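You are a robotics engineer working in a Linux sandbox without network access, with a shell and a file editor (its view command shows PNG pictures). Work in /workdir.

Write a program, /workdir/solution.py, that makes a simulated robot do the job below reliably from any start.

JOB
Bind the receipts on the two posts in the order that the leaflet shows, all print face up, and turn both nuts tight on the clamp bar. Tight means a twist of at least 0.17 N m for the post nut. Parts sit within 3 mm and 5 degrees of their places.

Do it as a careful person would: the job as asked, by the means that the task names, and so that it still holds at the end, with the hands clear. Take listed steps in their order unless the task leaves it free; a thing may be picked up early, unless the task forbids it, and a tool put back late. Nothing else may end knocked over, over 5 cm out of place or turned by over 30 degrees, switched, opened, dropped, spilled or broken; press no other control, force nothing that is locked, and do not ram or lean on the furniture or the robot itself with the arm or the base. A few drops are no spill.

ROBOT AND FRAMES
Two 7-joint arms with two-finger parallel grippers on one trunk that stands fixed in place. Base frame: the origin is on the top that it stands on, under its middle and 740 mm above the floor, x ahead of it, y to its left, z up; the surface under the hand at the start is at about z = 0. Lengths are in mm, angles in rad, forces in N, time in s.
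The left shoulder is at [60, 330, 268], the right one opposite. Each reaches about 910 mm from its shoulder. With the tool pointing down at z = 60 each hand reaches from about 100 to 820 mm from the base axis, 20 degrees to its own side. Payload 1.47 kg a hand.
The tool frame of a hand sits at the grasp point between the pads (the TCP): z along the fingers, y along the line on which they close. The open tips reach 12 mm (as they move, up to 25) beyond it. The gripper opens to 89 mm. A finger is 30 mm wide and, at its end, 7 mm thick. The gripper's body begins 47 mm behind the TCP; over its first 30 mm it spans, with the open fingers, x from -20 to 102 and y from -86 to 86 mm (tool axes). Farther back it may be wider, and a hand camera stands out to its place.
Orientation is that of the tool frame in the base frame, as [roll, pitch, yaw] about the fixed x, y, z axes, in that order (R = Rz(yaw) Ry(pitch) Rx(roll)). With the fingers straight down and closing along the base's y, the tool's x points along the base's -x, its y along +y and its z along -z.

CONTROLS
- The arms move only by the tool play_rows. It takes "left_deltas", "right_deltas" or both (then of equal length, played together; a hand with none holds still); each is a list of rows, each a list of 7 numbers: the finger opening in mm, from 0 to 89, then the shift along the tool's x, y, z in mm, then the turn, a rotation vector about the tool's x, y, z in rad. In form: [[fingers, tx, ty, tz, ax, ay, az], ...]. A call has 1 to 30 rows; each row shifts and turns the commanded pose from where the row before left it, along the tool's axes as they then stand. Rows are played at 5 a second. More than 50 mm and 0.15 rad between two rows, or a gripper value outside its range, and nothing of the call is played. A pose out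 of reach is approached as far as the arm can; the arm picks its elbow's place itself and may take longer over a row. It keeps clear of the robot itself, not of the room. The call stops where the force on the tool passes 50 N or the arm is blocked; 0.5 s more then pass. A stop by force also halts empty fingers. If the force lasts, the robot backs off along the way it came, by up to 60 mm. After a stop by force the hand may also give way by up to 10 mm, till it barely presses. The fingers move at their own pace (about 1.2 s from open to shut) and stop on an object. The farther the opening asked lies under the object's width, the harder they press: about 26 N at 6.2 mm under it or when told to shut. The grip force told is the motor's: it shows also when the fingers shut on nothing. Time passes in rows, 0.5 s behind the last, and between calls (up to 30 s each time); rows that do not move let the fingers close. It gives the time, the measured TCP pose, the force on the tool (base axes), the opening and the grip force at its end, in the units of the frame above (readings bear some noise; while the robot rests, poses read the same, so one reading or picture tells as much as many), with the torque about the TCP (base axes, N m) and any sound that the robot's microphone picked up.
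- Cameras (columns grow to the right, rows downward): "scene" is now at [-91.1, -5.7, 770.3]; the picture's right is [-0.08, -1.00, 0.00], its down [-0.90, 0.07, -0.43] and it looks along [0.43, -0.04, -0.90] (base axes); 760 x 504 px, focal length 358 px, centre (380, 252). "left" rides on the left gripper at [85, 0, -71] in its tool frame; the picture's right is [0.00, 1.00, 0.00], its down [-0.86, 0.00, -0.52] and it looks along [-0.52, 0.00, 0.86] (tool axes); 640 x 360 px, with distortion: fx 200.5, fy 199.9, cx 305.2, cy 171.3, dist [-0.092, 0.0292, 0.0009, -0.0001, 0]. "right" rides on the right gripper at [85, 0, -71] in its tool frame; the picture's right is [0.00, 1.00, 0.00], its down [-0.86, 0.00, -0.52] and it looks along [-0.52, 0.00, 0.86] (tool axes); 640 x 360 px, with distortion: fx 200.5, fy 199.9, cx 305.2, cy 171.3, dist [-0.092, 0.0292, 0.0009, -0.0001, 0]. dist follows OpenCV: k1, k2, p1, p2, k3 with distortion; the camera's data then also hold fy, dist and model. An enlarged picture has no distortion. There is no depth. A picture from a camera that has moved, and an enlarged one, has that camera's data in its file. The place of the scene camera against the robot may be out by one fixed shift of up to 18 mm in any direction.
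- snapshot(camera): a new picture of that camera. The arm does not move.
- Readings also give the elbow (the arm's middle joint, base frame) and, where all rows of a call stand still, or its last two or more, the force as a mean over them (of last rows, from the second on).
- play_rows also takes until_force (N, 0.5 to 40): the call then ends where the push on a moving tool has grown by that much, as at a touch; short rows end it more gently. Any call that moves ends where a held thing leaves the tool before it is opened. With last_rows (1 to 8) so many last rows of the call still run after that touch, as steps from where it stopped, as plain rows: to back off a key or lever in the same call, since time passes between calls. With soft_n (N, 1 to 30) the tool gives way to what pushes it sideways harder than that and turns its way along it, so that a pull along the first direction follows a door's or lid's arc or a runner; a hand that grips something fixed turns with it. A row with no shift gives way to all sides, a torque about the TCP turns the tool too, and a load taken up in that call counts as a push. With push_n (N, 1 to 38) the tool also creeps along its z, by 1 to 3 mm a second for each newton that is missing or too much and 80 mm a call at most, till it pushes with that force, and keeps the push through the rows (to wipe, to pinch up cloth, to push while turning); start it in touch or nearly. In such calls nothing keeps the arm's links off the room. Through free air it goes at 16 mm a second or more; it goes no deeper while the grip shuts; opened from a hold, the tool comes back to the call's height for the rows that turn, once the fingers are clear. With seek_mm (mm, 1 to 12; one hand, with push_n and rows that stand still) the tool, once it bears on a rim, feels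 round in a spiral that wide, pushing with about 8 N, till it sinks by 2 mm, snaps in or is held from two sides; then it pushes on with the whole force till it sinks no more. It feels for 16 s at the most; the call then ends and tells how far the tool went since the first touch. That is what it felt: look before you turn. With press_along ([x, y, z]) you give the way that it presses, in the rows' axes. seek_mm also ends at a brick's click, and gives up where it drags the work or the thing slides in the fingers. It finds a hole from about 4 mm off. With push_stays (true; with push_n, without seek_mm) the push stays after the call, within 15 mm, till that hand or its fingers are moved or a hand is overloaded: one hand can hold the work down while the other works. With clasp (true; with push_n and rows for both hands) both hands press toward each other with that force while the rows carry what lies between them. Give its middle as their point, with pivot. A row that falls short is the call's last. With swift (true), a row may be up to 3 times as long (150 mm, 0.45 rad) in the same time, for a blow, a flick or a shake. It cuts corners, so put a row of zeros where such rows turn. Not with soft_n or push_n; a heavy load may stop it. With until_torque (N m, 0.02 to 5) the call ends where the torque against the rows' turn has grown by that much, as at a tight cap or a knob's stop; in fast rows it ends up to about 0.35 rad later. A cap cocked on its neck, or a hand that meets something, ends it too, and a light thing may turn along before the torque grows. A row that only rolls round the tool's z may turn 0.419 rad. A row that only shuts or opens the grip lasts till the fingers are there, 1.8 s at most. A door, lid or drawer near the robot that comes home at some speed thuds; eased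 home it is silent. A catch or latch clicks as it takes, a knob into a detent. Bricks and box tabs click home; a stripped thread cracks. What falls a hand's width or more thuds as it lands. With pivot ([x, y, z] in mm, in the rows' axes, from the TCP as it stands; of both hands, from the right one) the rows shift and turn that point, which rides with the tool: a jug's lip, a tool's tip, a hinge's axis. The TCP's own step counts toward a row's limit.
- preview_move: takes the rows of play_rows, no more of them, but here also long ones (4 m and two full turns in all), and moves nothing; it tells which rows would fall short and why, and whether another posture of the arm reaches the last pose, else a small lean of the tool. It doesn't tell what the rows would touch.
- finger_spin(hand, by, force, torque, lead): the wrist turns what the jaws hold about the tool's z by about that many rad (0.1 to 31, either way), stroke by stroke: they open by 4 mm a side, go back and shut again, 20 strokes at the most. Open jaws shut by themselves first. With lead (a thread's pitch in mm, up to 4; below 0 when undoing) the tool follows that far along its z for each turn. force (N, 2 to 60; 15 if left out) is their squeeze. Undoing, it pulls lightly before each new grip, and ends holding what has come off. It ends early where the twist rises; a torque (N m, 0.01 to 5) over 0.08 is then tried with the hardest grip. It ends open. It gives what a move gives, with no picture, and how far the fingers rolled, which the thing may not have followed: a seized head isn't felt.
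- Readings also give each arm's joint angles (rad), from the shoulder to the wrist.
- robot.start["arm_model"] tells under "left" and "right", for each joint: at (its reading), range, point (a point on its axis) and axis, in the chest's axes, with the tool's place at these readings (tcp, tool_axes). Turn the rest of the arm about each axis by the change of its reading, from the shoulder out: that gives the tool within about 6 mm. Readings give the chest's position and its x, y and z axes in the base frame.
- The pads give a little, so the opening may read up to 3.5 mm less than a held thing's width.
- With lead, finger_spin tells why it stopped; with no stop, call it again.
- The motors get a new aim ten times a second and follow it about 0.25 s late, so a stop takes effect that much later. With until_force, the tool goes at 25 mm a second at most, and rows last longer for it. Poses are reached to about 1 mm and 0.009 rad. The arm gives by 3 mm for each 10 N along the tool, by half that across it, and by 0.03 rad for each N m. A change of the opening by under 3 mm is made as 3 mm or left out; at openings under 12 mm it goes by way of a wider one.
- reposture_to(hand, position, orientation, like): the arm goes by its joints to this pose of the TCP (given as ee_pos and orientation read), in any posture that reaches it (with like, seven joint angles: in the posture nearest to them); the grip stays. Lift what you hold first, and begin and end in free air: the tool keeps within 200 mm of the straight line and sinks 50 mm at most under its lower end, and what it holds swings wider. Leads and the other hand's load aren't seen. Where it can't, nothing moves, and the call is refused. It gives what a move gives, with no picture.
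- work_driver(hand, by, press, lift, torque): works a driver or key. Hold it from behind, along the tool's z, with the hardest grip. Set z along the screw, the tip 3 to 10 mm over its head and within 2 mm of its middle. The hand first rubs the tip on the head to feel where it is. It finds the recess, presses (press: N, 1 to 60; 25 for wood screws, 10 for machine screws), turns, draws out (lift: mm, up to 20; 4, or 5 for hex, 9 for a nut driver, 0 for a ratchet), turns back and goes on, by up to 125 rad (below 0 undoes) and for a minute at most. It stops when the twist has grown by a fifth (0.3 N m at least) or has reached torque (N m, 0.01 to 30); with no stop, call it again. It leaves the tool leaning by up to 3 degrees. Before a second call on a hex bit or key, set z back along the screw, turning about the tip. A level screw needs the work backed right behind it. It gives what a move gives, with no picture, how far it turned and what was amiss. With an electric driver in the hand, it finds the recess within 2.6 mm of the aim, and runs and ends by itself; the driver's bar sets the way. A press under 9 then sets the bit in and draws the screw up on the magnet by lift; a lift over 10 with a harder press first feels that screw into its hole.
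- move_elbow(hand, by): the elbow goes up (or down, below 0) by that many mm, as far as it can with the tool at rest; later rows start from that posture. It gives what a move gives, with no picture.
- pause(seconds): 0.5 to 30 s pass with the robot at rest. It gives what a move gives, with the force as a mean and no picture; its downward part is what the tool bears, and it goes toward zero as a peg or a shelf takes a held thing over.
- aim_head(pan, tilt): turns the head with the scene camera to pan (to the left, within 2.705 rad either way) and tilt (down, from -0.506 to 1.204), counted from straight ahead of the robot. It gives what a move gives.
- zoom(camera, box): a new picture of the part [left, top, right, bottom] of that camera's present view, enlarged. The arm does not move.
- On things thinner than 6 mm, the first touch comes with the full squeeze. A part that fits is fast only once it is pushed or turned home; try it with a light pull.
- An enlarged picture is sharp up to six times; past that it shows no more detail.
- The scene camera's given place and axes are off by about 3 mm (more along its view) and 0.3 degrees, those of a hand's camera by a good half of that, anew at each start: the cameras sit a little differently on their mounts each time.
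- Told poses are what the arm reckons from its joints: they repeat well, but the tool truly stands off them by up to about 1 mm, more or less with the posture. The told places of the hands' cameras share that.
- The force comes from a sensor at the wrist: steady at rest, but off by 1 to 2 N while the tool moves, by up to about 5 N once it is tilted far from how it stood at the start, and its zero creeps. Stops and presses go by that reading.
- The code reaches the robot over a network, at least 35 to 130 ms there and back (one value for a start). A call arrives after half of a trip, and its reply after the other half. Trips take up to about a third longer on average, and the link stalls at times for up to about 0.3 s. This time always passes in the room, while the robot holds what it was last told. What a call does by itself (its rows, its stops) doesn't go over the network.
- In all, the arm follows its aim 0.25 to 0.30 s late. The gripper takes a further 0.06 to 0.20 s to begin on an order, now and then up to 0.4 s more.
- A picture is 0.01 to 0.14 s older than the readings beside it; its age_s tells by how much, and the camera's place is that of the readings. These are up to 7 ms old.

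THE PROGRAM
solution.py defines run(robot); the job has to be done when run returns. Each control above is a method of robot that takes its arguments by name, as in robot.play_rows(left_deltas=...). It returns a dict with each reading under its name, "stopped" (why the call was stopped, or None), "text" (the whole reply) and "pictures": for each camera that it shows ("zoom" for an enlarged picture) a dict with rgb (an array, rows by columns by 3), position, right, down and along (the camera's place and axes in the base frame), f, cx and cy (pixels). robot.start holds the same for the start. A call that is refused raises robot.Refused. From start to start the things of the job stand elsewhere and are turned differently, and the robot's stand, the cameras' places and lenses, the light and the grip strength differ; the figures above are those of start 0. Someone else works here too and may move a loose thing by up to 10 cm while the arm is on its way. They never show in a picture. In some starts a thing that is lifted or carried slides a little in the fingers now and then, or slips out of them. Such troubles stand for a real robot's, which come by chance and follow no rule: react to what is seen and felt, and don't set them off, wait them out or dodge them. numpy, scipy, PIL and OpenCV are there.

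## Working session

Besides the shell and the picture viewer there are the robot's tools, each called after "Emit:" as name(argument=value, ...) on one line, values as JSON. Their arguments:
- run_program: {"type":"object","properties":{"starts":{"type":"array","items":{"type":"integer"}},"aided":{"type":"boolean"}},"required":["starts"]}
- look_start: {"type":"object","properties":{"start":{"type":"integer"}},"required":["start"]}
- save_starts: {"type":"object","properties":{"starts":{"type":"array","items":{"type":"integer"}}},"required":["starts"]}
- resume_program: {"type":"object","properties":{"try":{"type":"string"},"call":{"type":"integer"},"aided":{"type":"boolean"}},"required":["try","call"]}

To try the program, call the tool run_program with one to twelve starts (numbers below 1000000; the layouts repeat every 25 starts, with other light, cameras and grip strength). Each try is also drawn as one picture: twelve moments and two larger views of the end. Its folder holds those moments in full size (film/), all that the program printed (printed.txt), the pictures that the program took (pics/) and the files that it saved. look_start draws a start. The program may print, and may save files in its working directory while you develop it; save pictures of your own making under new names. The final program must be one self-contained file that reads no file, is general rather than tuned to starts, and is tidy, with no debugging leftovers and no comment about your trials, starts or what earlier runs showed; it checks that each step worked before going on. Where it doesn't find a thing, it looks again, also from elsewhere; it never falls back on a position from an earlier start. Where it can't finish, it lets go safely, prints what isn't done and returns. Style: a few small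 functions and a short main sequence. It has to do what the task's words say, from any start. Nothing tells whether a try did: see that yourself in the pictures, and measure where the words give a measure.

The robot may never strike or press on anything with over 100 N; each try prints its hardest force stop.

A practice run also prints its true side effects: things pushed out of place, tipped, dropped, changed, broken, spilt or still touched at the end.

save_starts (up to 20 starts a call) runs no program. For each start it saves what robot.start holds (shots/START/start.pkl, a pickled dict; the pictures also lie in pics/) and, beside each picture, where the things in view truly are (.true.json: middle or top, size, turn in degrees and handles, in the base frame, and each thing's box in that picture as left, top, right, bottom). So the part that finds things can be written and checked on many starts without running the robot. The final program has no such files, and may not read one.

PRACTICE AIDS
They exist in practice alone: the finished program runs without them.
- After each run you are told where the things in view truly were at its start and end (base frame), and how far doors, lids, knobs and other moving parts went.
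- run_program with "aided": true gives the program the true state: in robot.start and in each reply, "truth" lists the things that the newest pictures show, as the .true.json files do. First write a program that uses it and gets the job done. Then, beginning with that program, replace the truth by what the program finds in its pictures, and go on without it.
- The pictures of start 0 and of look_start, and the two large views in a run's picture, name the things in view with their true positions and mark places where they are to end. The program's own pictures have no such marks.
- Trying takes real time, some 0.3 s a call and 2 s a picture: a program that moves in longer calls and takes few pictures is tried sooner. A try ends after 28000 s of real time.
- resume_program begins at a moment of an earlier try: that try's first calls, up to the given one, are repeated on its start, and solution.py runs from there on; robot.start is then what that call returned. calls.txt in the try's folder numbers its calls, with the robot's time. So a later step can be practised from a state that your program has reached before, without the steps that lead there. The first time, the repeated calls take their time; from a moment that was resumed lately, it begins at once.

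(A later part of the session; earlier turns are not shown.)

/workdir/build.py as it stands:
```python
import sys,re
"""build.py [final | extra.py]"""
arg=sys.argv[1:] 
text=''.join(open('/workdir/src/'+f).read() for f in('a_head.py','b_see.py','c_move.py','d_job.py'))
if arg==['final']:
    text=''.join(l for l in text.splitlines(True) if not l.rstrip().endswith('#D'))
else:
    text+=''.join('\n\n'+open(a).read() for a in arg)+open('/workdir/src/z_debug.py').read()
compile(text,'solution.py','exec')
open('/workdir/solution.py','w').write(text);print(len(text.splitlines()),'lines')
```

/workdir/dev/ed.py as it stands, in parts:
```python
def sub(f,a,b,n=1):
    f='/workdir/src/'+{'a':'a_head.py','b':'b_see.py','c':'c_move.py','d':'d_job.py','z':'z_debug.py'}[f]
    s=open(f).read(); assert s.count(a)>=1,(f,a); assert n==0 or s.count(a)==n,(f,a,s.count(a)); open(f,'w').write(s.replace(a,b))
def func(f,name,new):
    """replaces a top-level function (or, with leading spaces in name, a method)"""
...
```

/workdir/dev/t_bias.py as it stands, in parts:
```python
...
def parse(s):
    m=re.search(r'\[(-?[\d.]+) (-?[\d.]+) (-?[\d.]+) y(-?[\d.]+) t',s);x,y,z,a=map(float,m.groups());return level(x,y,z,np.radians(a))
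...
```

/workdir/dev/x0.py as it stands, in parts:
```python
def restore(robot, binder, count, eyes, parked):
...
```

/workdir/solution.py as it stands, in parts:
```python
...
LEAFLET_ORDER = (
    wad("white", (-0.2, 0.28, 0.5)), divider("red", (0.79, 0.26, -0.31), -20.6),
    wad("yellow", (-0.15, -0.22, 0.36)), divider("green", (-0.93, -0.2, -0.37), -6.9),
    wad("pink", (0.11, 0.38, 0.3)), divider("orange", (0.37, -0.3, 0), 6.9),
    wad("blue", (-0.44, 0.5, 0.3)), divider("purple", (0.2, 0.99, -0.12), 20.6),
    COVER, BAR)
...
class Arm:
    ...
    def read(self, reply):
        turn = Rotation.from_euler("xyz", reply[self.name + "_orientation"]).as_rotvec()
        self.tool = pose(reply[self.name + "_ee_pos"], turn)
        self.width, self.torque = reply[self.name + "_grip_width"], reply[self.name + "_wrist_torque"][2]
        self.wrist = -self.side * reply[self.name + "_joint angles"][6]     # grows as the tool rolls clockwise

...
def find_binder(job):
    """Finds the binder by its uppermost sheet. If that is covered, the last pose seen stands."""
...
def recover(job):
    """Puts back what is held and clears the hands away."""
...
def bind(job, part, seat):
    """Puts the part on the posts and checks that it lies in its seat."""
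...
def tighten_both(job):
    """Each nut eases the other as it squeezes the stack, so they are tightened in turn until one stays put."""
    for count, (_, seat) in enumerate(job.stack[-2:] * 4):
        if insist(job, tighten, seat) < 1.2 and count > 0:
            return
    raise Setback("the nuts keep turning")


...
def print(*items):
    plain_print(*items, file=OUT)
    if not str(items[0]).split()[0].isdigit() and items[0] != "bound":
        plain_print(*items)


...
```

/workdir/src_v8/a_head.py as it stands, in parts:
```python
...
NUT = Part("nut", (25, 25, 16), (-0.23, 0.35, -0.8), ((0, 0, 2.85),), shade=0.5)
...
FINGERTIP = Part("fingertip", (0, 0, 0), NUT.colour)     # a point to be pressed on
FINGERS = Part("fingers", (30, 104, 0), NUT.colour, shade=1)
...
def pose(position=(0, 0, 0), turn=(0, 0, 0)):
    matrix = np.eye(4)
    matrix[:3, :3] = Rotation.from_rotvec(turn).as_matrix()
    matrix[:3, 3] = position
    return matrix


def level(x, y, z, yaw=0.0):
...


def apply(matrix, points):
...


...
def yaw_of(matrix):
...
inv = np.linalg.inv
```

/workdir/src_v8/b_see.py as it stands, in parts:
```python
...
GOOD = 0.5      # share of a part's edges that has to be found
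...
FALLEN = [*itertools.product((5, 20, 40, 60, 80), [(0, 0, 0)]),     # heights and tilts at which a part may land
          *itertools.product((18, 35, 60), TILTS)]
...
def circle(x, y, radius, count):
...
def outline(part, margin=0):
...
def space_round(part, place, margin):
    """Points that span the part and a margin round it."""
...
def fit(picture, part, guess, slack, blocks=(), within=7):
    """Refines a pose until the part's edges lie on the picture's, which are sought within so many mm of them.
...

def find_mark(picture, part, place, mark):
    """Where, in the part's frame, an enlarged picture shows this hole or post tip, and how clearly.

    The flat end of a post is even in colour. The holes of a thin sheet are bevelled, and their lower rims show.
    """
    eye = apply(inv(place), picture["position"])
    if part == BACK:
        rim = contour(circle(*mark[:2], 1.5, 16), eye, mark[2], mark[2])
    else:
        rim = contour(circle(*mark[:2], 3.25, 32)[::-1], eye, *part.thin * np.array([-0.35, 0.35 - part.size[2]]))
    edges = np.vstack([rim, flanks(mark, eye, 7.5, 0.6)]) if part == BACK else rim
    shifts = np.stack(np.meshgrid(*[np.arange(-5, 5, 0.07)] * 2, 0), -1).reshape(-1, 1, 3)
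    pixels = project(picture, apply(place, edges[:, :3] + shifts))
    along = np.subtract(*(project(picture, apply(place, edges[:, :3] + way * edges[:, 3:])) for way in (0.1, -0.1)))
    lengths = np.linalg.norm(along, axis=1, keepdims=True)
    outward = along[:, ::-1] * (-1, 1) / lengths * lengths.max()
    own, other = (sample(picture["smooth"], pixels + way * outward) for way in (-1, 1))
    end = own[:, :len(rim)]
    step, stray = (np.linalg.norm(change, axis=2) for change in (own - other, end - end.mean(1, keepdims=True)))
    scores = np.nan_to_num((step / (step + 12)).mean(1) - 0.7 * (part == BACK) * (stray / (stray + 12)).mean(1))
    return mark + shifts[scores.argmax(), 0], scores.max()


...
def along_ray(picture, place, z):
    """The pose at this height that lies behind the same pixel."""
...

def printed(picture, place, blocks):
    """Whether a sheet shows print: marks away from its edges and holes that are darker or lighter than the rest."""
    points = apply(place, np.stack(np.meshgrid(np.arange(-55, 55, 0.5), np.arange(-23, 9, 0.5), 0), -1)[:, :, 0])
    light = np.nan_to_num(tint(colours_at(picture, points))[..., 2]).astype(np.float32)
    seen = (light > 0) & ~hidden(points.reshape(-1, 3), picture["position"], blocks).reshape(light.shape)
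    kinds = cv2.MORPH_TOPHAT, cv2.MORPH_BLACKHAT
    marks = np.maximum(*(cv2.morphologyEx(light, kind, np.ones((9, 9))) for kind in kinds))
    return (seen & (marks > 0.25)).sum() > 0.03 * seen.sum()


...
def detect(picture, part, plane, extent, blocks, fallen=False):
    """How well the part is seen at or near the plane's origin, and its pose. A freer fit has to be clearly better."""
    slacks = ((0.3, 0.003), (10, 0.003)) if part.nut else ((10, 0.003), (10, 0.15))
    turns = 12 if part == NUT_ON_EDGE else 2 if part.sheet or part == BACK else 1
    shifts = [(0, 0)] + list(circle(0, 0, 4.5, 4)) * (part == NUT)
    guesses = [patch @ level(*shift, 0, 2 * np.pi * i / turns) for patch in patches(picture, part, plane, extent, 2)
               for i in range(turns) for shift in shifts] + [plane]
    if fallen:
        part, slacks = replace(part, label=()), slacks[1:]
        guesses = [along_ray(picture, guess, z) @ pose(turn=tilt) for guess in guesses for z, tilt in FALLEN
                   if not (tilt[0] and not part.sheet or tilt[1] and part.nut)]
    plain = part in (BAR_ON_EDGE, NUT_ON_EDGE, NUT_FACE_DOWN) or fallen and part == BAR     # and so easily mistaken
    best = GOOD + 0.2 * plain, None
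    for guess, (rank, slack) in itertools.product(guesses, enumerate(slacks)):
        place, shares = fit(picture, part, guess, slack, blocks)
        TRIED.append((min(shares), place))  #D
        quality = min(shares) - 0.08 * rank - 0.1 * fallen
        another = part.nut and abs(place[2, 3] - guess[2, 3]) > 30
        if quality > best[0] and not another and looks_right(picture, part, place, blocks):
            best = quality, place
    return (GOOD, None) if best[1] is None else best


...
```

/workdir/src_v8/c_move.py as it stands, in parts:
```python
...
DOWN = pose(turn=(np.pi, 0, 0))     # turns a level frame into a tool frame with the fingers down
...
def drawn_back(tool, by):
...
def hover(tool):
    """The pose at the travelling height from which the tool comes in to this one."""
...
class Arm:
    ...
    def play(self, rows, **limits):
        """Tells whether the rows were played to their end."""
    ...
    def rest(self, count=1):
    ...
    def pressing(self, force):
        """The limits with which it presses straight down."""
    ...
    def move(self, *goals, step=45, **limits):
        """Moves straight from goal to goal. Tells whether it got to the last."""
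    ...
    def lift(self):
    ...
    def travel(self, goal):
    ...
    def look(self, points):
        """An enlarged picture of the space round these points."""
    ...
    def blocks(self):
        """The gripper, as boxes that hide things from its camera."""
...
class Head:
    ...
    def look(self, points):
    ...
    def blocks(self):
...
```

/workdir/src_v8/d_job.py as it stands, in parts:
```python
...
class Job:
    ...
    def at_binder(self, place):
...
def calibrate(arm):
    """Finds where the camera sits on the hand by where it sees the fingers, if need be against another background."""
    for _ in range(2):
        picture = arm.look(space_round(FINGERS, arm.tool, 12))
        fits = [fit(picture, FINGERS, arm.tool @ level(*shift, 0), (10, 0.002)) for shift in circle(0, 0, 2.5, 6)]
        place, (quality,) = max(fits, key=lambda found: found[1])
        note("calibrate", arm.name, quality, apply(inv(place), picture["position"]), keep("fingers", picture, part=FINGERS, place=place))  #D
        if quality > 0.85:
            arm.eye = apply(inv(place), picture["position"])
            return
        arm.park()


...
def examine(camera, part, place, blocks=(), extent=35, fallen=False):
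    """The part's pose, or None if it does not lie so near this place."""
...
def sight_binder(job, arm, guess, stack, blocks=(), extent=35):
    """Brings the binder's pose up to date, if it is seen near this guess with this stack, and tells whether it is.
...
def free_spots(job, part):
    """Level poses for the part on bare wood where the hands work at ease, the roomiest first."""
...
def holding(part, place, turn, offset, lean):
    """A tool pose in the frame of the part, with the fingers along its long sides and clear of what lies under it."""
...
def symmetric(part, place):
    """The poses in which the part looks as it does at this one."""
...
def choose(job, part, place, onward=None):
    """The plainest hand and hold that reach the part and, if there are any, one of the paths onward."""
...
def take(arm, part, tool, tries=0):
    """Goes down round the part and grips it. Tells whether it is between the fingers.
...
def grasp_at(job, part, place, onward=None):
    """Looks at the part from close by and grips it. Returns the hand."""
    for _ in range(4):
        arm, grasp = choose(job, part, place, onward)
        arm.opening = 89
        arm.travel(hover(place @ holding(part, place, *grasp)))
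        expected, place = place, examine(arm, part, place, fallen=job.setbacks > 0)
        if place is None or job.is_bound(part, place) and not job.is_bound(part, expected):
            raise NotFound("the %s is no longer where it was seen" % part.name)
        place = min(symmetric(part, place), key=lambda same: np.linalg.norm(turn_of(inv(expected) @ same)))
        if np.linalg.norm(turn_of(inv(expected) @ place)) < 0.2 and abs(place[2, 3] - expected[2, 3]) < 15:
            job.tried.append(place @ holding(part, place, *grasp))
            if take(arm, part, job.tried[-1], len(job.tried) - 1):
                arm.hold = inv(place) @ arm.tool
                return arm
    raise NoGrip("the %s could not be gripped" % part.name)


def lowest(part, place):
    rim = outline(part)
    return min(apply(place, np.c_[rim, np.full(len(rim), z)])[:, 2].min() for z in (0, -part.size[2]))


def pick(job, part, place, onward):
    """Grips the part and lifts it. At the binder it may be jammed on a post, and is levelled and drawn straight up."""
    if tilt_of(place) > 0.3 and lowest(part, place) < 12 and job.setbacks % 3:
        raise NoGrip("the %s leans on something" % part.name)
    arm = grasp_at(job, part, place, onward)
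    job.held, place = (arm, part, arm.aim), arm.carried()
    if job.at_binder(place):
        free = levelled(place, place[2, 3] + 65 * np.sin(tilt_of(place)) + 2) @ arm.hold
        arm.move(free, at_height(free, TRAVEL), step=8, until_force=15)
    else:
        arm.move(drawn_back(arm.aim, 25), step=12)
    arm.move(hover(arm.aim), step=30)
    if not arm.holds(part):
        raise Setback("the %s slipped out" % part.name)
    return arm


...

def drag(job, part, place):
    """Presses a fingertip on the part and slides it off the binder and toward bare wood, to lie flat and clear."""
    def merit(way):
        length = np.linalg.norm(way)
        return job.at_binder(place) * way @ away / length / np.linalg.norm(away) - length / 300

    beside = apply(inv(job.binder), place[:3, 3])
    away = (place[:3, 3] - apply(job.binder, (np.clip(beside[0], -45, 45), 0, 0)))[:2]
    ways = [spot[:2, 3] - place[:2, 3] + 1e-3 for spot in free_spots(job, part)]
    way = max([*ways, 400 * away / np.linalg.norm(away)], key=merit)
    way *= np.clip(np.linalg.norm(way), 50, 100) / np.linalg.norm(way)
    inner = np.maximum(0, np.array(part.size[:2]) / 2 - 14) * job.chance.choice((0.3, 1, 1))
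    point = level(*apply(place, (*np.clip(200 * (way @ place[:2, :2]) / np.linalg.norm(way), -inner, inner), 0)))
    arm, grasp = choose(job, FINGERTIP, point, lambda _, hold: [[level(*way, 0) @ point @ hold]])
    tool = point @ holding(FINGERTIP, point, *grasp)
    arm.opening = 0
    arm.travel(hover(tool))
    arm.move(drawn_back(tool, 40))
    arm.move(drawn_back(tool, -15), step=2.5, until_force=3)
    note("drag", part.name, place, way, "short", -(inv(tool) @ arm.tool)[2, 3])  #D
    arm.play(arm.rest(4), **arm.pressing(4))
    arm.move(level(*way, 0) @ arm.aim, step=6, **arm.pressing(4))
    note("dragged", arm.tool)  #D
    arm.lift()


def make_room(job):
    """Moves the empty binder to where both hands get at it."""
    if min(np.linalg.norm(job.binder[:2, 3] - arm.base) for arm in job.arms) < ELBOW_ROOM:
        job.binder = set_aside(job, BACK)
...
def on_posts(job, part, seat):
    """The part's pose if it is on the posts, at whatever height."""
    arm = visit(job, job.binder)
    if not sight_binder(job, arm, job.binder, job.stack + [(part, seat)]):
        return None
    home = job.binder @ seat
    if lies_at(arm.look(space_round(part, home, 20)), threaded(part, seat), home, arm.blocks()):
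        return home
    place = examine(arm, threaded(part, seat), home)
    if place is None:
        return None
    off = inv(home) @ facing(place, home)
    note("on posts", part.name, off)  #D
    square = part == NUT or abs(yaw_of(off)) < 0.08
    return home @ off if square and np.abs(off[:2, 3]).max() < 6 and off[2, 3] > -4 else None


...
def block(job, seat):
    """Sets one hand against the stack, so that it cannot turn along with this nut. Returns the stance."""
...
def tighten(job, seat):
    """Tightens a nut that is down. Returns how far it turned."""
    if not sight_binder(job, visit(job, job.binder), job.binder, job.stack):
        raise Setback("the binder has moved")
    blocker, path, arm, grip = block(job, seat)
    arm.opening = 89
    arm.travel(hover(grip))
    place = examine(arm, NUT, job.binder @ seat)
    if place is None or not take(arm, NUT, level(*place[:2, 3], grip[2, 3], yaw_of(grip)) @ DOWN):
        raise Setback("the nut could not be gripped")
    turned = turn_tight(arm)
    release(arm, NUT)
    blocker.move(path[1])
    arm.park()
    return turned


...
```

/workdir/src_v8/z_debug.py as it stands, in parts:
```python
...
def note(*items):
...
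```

View /workdir/view/a.png

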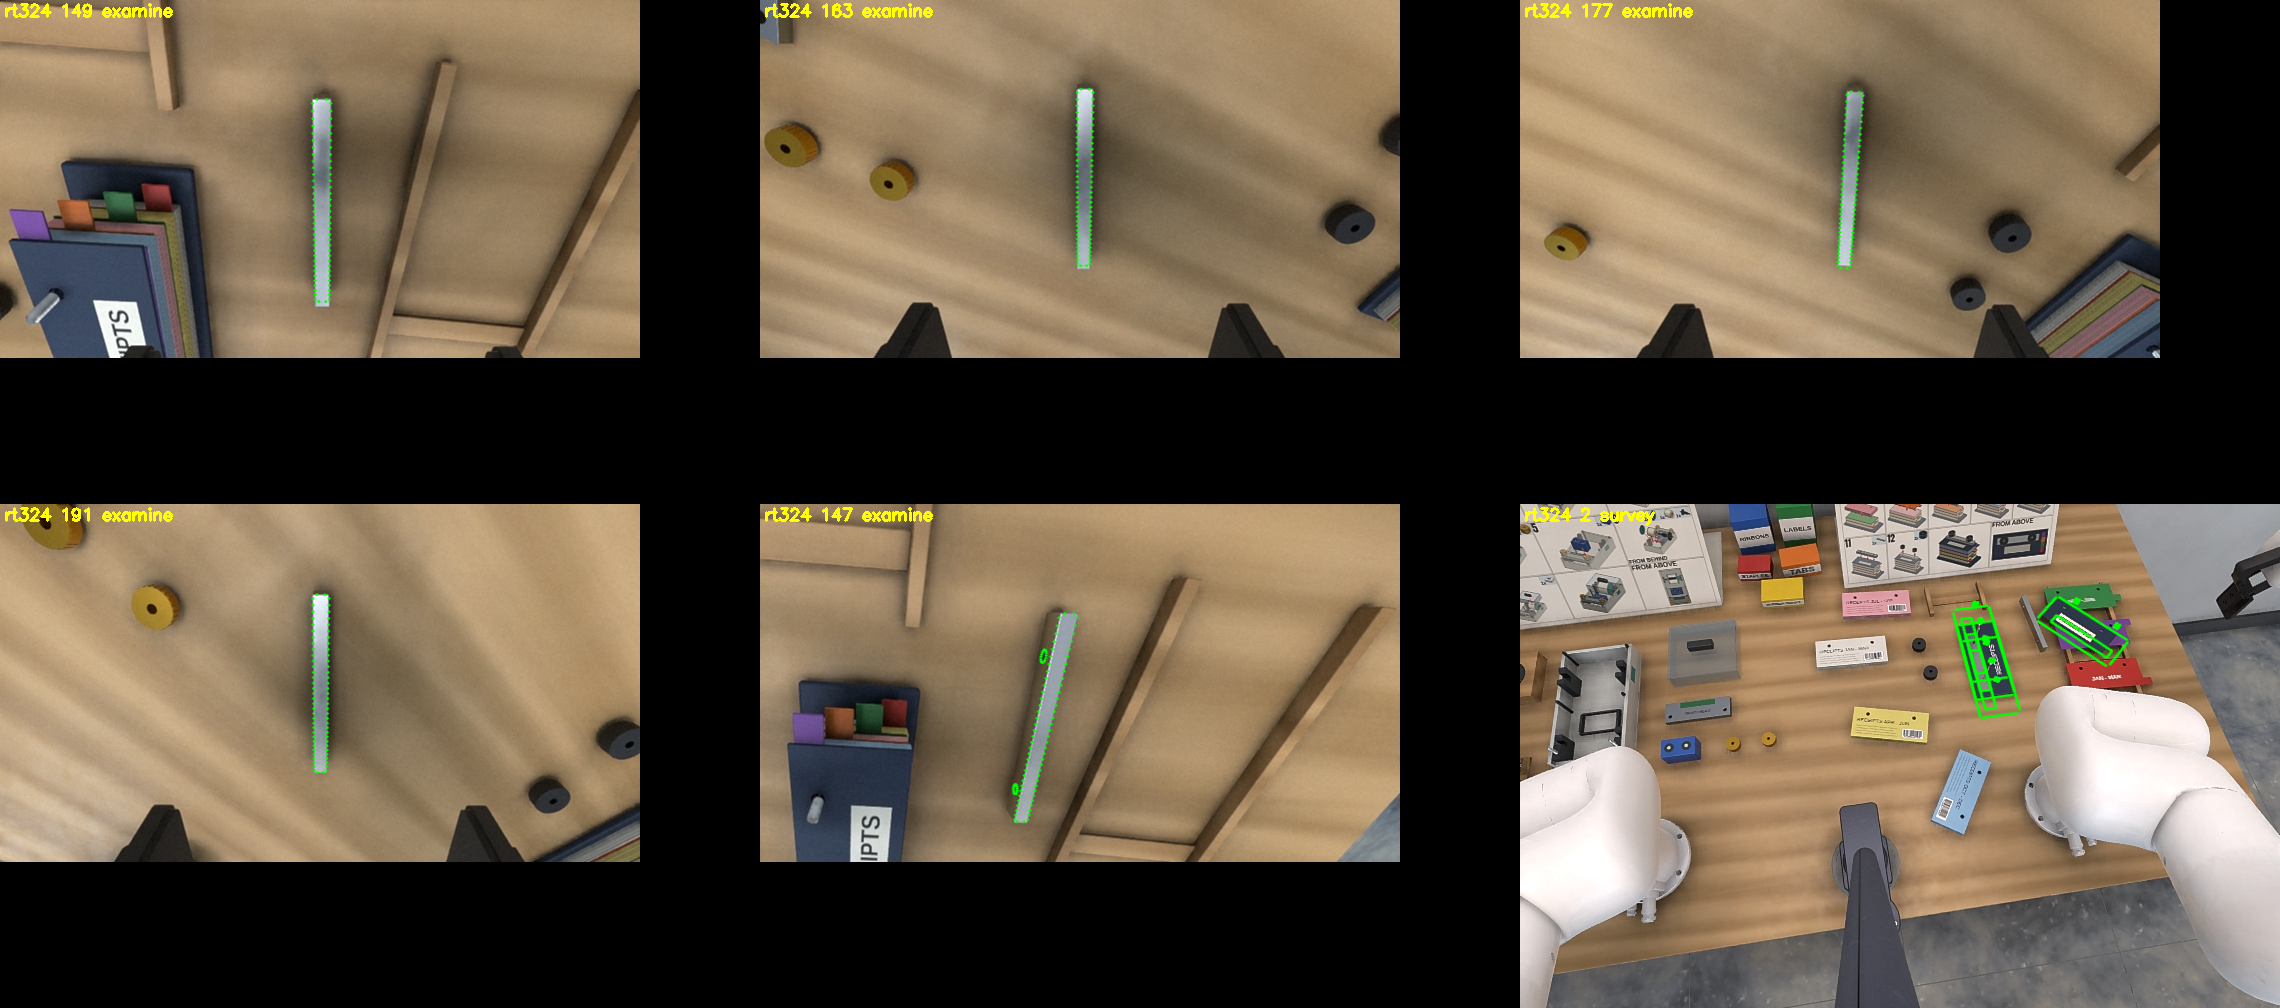

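```bash
cd /workdir && cat dev/ed.py dev/x0.py && cat > dev/e.py <<'E'
from ed import *
# a fit that begins round the guess
sub('b','''def find_mark(picture''','''def best_fit(picture, part, guess, slack, blocks=()):
    """Fits a part that is known to be about here, from several sides. Returns the pose and the mean of the shares."""
    fits = [fit(picture, part, guess @ level(*shift, 0), slack, blocks) for shift in circle(0, 0, 2.5, 6)]
    return max([(place, np.mean(shares)) for place, shares in fits], key=lambda found: found[1])


def find_mark(picture''')
sub('d','''        fits = [fit(picture, FINGERS, arm.tool @ level(*shift, 0), (10, 0.002)) for shift in circle(0, 0, 2.5, 6)]
        place, (quality,) = max(fits, key=lambda found: found[1])
''','''        place, quality = best_fit(picture, FINGERS, arm.tool, (10, 0.002))
''')
sub('d','''    place = examine(arm, NUT, job.binder @ seat)
    if place is None or not take(arm, NUT, level(*place[:2, 3], grip[2, 3], yaw_of(grip)) @ DOWN):
''','''    place, quality = best_fit(arm.look(space_round(NUT, nut, 30)), NUT, nut, (1, 0.003), arm.blocks())
    note("nut at", quality, inv(nut) @ place)  #D
    if quality < 0.6 or not take(arm, NUT, level(*place[:2, 3], grip[2, 3], yaw_of(grip)) @ DOWN):
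''')
sub('d','''    blocker, path, arm, grip = block(job, seat)
''','''    nut = job.binder @ seat
    blocker, path, arm, grip = block(job, seat)
''')
# the seat is checked whether or not the posts show
sub('d','''    if not sight_binder(job, arm, job.binder, job.stack + [(part, seat)]):
        return None
    home''','''    sight_binder(job, arm, job.binder, job.stack + [(part, seat)])
    home''')
# nothing lies inside the top
sub('d','''def lowest(part, place):
    rim = outline(part)
    return min(apply(place, np.c_[rim, np.full(len(rim), z)])[:, 2].min() for z in (0, -part.size[2]))


''','')
sub('b','''def printed(picture''','''def lowest(part, place):
    rim = outline(part)
    return min(apply(place, np.c_[rim, np.full(len(rim), z)])[:, 2].min() for z in (0, -part.size[2]))


def out_of_the_top(picture, part, place):
    """The pose, brought nearer to the camera if the part would else lie sunk in the top."""
    sunk = -lowest(part, place)
    return along_ray(picture, place, place[2, 3] + sunk) if sunk > 2.5 else place


def printed(picture''')
sub('b','''            best = quality, place
    return (GOOD''','''            best = quality, out_of_the_top(picture, part, place)
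    return (GOOD''')
func('d','drag','''def drag(job, part, place):
    """Presses a fingertip on the part and slides it away from the binder and toward bare wood, to lie flat and clear.

    Where it lies on another thing, that may come along, and the way is kept short.
    """
    def merit(way):
        length, distance = np.linalg.norm(way), np.linalg.norm(away)
        return (distance < 115) * way @ away / length / distance - length / 300

    beside = apply(inv(job.binder), place[:3, 3])
    away = (place[:3, 3] - apply(job.binder, (np.clip(beside[0], -45, 45), 0, 0)))[:2]
    ways = [spot[:2, 3] - place[:2, 3] + 1e-3 for spot in free_spots(job, part)]
    way = max([*ways, 400 * away / np.linalg.norm(away)], key=merit)
    propped = place[2, 3] > part.size[2] + 3 and not job.at_binder(place)
    way *= (25 if propped else np.clip(np.linalg.norm(way), 50, 100)) / np.linalg.norm(way)
    inner = np.maximum(0, np.array(part.size[:2]) / 2 - 14) * job.chance.choice((0.3, 1, 1))
    point = level(*apply(place, (*np.clip(200 * (way @ place[:2, :2]) / np.linalg.norm(way), -inner, inner), 0)))
    arm, grasp = choose(job, FINGERTIP, point, lambda _, hold: [[level(*way, 0) @ point @ hold]])
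    tool = point @ holding(FINGERTIP, point, *grasp)
    arm.opening = 0
    arm.travel(hover(tool))
    arm.move(drawn_back(tool, 40))
    arm.move(drawn_back(tool, -15), step=2.5, until_force=3)
    note("drag", part.name, place, way, "short", -(inv(tool) @ arm.tool)[2, 3])  #D
    arm.play(arm.rest(4), **arm.pressing(4))
    arm.move(level(*way, 0) @ arm.aim, step=6, **arm.pressing(4))
    note("dragged", arm.tool)  #D
    arm.lift()
''')
E
(cd dev && python e.py) && diff -r src src_v8 | head -120
```

```text
def sub(f,a,b,n=1):
    f='/workdir/src/'+{'a':'a_head.py','b':'b_see.py','c':'c_move.py','d':'d_job.py','z':'z_debug.py'}[f]
    s=open(f).read(); assert s.count(a)>=1,(f,a); assert n==0 or s.count(a)==n,(f,a,s.count(a)); open(f,'w').write(s.replace(a,b))
def func(f,name,new):
    """replaces a top-level function (or, with leading spaces in name, a method)"""
    import re
    p='/workdir/src/'+{'a':'a_head.py','b':'b_see.py','c':'c_move.py','d':'d_job.py','z':'z_debug.py'}[f]
    s=open(p).read();ind=name[:len(name)-len(name.lstrip())];name=name.strip()
    m=re.search(r'^%sdef %s\(.*\n(?:(?:%s[ ]+.*)?\n)*'%(ind,name,ind),s,re.M);assert m,name
    old=m.group(0);tail=old[len(old.rstrip('\n')):]
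    open(p,'w').write(s[:m.start()]+(new.strip('\n')+tail if new else '')+s[m.end():])
def restore(robot, binder, count, eyes, parked):
    job = Job.__new__(Job)
    robot.start = dict(robot.start, pictures={n: robot.snapshot(camera=n)["pictures"][n] for n in ("left", "right")})
    job.robot = robot
    job.arms = [Arm(robot, "right"), Arm(robot, "left")]
    job.head, job.stack, job.binder = Head(robot), [], binder
    job.held, job.tried, job.setbacks, job.chance = None, [], 0, np.random.default_rng(0)
    for arm, eye, p in zip(job.arms, eyes, parked):
        arm.eye, arm.parked, arm.wood = np.array(eye), p, np.array([0.18, -0.31, 4.45]) if p else arm.wood
        arm.opening = 89 if arm.width > 85 else arm.width - 7
    for part in LEAFLET_ORDER[:count]:
        job.stack.append((part, job.seat(part)))
    for post in range(count - 10):
        job.stack.append((NUT, job.seat(NUT, post)))
    return job


def say(arm, reply):
    arm.read(reply)
    note(arm.tool, "w", arm.width, "G", reply[arm.name + "_grasp_force"], "F", reply[arm.name + "_ft_force"], "T", reply[arm.name + "_wrist_torque"], "wr", arm.wrist, "|", (reply["stopped"] or "")[:60], "|",
         [l[:70] for l in reply["text"].splitlines() if not l.startswith(("left_", "right_", "time", "chest", "head", "left joints", "right joints", "stopped"))])
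    return reply


def rollx(arm, by, pace=0.4, still=2, **limits):
    count = int(abs(by) / pace) + 1
    rows = [[arm.opening, 0, 0, 0, 0, 0, by / count]] * count + arm.rest(still)
    arm.aim = arm.aim @ pose(turn=(0, 0, by))
    reply = say(arm, arm.robot.play_rows(**{arm.name + "_deltas": rows}, **limits))
    if reply["stopped"] or "push_n" in limits:
        arm.aim = arm.tool
    return reply
diff -r src/b_see.py src_v8/b_see.py
228,233d227
< def best_fit(picture, part, guess, slack, blocks=()):
<     """Fits a part that is known to be about here, from several sides. Returns the pose and the mean of the shares."""
<     fits = [fit(picture, part, guess @ level(*shift, 0), slack, blocks) for shift in circle(0, 0, 2.5, 6)]
<     return max([(place, np.mean(shares)) for place, shares in fits], key=lambda found: found[1])
< 
< 
295,305d288
< def lowest(part, place):
<     rim = outline(part)
<     return min(apply(place, np.c_[rim, np.full(len(rim), z)])[:, 2].min() for z in (0, -part.size[2]))
< 
< 
< def out_of_the_top(picture, part, place):
<     """The pose, brought nearer to the camera if the part would else lie sunk in the top."""
<     sunk = -lowest(part, place)
<     return along_ray(picture, place, place[2, 3] + sunk) if sunk > 2.5 else place
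< 
< 
350c333
<             best = quality, out_of_the_top(picture, part, place)
---
>             best = quality, place
diff -r src/d_job.py src_v8/d_job.py
63c63,64
<         place, quality = best_fit(picture, FINGERS, arm.tool, (10, 0.002))
---
>         fits = [fit(picture, FINGERS, arm.tool @ level(*shift, 0), (10, 0.002)) for shift in circle(0, 0, 2.5, 6)]
>         place, (quality,) = max(fits, key=lambda found: found[1])
393a395,399
> def lowest(part, place):
>     rim = outline(part)
>     return min(apply(place, np.c_[rim, np.full(len(rim), z)])[:, 2].min() for z in (0, -part.size[2]))
> 
> 
467,470c473
<     """Presses a fingertip on the part and slides it away from the binder and toward bare wood, to lie flat and clear.
< 
<     Where it lies on another thing, that may come along, and the way is kept short.
<     """
---
>     """Presses a fingertip on the part and slides it off the binder and toward bare wood, to lie flat and clear."""
472,473c475,476
<         length, distance = np.linalg.norm(way), np.linalg.norm(away)
<         return (distance < 115) * way @ away / length / distance - length / 300
---
>         length = np.linalg.norm(way)
>         return job.at_binder(place) * way @ away / length / np.linalg.norm(away) - length / 300
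479,480c482
<     propped = place[2, 3] > part.size[2] + 3 and not job.at_binder(place)
<     way *= (25 if propped else np.clip(np.linalg.norm(way), 50, 100)) / np.linalg.norm(way)
---
>     way *= np.clip(np.linalg.norm(way), 50, 100) / np.linalg.norm(way)
624c626,627
<     sight_binder(job, arm, job.binder, job.stack + [(part, seat)])
---
>     if not sight_binder(job, arm, job.binder, job.stack + [(part, seat)]):
>         return None
764d766
<     nut = job.binder @ seat
768,770c770,771
<     place, quality = best_fit(arm.look(space_round(NUT, nut, 30)), NUT, nut, (1, 0.003), arm.blocks())
<     note("nut at", quality, inv(nut) @ place)  #D
<     if quality < 0.6 or not take(arm, NUT, level(*place[:2, 3], grip[2, 3], yaw_of(grip)) @ DOWN):
---
>     place = examine(arm, NUT, job.binder @ seat)
>     if place is None or not take(arm, NUT, level(*place[:2, 3], grip[2, 3], yaw_of(grip)) @ DOWN):
```

```bash
cd /workdir && cat > dev/e.py <<'E'
from ed import *
func('b','lowest','')
func('b','out_of_the_top','')
sub('b','best = quality, out_of_the_top(picture, part, place)','best = quality, place')
sub('d','''def pick(job''','''def lowest(part, place):
    rim = outline(part)
    return min(apply(place, np.c_[rim, np.full(len(rim), z)])[:, 2].min() for z in (0, -part.size[2]))


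def pick(job''')
func('b','along_ray','''def along_ray(eye, place, z):
    """The pose at this height that the eye sees in the same direction."""
    ray = eye - place[:3, 3]
    return pose(ray * (z - place[2, 3]) / ray[2]) @ place
''')
sub('b','guesses = [along_ray(picture, guess, z) @ pose(turn=tilt) for guess in guesses for z, tilt in FALLEN\n                   if not',
        'guesses = [along_ray(picture["position"], guess, z) @ pose(turn=tilt) for guess in guesses for z, tilt in FALLEN\n                   if not')
sub('d','along_ray(picture, place,','along_ray(picture["position"], place,')
sub('d','''        place = min(symmetric(part, place), key''','''        if place[2, 3] < part.size[2] - 2.5:    # it cannot lie sunk in the top
            place = along_ray(apply(arm.tool, arm.eye), place, part.size[2])
        place = min(symmetric(part, place), key''')
sub('d','(25 if propped','(35 if propped')
E
(cd dev && python e.py) && grep -n "along_ray" src/*.py | cut -c1-170; awk 'length>120 && !/#D/' src/[a-d]*.py; grep calibrate runs/061_start322/notes.txt; sed -n 415,422p runs/061_start322/calls.txt | cut -c1-120; diff -r src src_v8 | grep -c .
```

```text
src/b_see.py:289:def along_ray(eye, place, z):
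src/b_see.py:329:        guesses = [along_ray(picture["position"], guess, z) @ pose(turn=tilt) for guess in guesses for z, tilt in FALLEN
src/d_job.py:95:            plane = along_ray(picture["position"], place, place[2, 3] + part.size[2] - options[0].size[2])
src/d_job.py:386:            place = along_ray(apply(arm.tool, arm.eye), place, part.size[2])
   1 #3 calibrate right 1.00 [ 83.63   0.51 -70.98] 0
   1 #4 calibrate left 0.94 [ 85.08   1.   -70.73] 1
415 498.0 s zoom
416 498.1 s zoom
417 502.8 s play_rows
418 503.6 s reposture_to
419 503.7 s zoom
420 504.4 s zoom
421 516.0 s zoom
422 528.4 s zoom
65
```

```bash
cd /workdir && grep calibrate runs/061_start324/notes.txt runs/061_start312/notes.txt runs/061_start301/notes.txt; sed -n 470,474p runs/061_start324/calls.txt;  sed -n 584,590p runs/061_start301/calls.txt; sed -n 932,937p runs/061_start312/calls.txt; cat > dev/x40.py <<'E'
CASES = {
    503: ((293.6, 33.5, 99.4), 7, [(83.63, 0.51, -70.98), (85.08, 1.0, -70.73)], (True, True), 1, 1),
}


def run(robot):
    key = min(CASES, key=lambda t: abs(t - robot.start["time"]))
    (x, y, yaw), count, eyes, parked, first, parts = CASES[key]
    job = restore(robot, level(x, y, 9, np.radians(yaw)), count, eyes, parked)
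    job.troubles, job.room = (Setback, robot.Refused), None
    for part in (*LEAFLET_ORDER, NUT, NUT)[count:count + parts]:
        seat = job.seat(part, max(0, len(job.stack) - 10))
        job.tried = []
        for job.setbacks in range(first, 8):
            try:
                if job.setbacks > first:
                    find_binder(job)
                bind(job, part, seat)
                break
            except job.troubles as setback:
                print("Setback:", setback)
                recover(job)
        first = 0
    if len(job.stack) == 12:
        tighten_both(job)
    recover(job)
    print("stack", len(job.stack))
E
python build.py dev/x0.py dev/x40.py && python -c "import ast;ast.parse(open('solution.py').read());print('ok')"
```

```text
runs/061_start324/notes.txt:   2 #3 calibrate right 0.99 [ 86.71  -0.68 -72.23] 0
runs/061_start324/notes.txt:   2 #4 calibrate left 0.99 [ 83.87   0.59 -69.28] 1
runs/061_start312/notes.txt:   1 #3 calibrate right 0.99 [ 85.61  -0.32 -71.31] 0
runs/061_start312/notes.txt:   1 #4 calibrate left 0.98 [ 85.77   0.29 -70.97] 1
runs/061_start301/notes.txt:   1 #3 calibrate right 0.99 [ 85.58   1.39 -71.39] 0
runs/061_start301/notes.txt:   1 #4 calibrate left 0.99 [ 82.69   0.28 -68.85] 1
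470 523.9 s zoom
471 528.4 s play_rows
472 530.0 s reposture_to
473 530.0 s zoom
474 531.4 s zoom
584 719.6 s play_rows
585 720.9 s play_rows
586 722.1 s play_rows
587 722.2 s preview_move
588 723.9 s play_rows
589 724.0 s zoom
590 724.5 s zoom
932 1116.9 s zoom
933 1117.0 s zoom
934 1117.6 s preview_move
935 1119.2 s play_rows
936 1119.2 s zoom
937 1119.7 s zoom
1702 lines
ok
```

```bash
cd /workdir && python - <<'E'
s=open('dev/x40.py').read()
s=s.replace('''(True, True), 1, 1),
''','''(True, True), 1, 1),
    530: ((333.9, -266.7, 0.3), 9, [(86.71, -0.68, -72.23), (83.87, 0.59, -69.28)], (True, True), 0, 1),
    722: ((351.3, -122.4, -84.4), 10, [(85.58, 1.39, -71.39), (82.69, 0.28, -68.85)], (False, True), 1, 2),
    1117: ((364.4, 34.5, -5.3), 12, [(85.61, -0.32, -71.31), (85.77, 0.29, -70.97)], (False, True), 0, 0),
''')
open('dev/x40.py','w').write(s)
E
python build.py dev/x0.py dev/x40.py && python -c "import ast;ast.parse(open('solution.py').read());print('ok')"
```

```text
1705 lines
ok
```

Emit:
resume_program(try="061_start322", call=418)

```text
start 322: the program ran to its end; ended at 1502 s after 450 calls; force stops 0; side effects: none; picture: runs/062_start322/film.png
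truly, at the start (base frame, mm): binder back middle [295.0, 33.0, 44.0], turned 101.0 degrees; receipt wad middle [340.0, 200.0, 6.0], turned -83.0 degrees; tab divider middle [239.0, -218.0, 13.0], turned -95.0 degrees; receipt wad middle [104.0, 147.0, 6.0], turned 115.0 degrees; tab divider middle [409.0, -232.0, 13.0], turned -95.0 degrees; receipt wad middle [434.0, 201.0, 6.0], turned -97.0 degrees; tab divider middle [155.0, -210.0, 13.0], turned -95.0 degrees; receipt wad middle [224.0, 252.0, 6.0], turned -86.0 degrees; tab divider middle [324.0, -225.0, 13.0], turned -95.0 degrees; binder cover middle [325.0, -291.0, 15.0], turned -145.0 degrees; clamp bar middle [365.0, -95.0, 5.0], turned 19.0 degrees; post nut middle [260.0, 157.0, 8.0], turned -85.0 degrees; post nut middle [83.0, -73.0, 8.0], turned 52.0 degrees; cover rest middle [425.0, 10.0, 6.0], turned -90.0 degrees; leaflet middle [584.0, 22.0, 133.0], turned -90.0 degrees; divider rest middle [283.0, -214.0, 6.0], turned -95.0 degrees
truly, at the end (base frame, mm): binder back middle [293.0, 34.0, 44.0], turned 100.0 degrees; receipt wad middle [293.0, 29.0, 15.0], turned 100.0 degrees; tab divider middle [292.0, 35.0, 22.0], turned 100.0 degrees; receipt wad middle [293.0, 28.0, 29.0], turned 100.0 degrees; tab divider middle [292.0, 35.0, 35.0], turned 100.0 degrees; receipt wad middle [294.0, 29.0, 42.0], turned 100.0 degrees; tab divider middle [292.0, 34.0, 49.0], turned 101.0 degrees; receipt wad middle [294.0, 28.0, 56.0], turned 101.0 degrees; tab divider middle [292.0, 35.0, 63.0], turned 100.0 degrees; binder cover middle [171.0, -21.0, 2.0], turned 90.0 degrees; clamp bar middle [365.0, -95.0, 5.0], turned 19.0 degrees; post nut middle [260.0, 157.0, 8.0], turned -85.0 degrees;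 post nut middle [83.0, -73.0, 8.0], turned 52.0 degrees; ribbon cassette middle [180.0, 530.0, 16.0], turned -90.0 degrees; print head middle [255.0, 505.0, 6.0], turned -90.0 degrees; thumb nut middle [180.0, 445.0, 8.0], turned -90.0 degrees
Setback: the purple divider had to be put right first
Setback: the purple divider had to be put right first
Setback: the purple divider had to be put right first
Setback: the purple divider had to be put right first
Setback: the purple divider had to be put right first
Setback: the purple divider had to be put right first
stack 8
end: robot time 1502, calls 450, cpu 485
```

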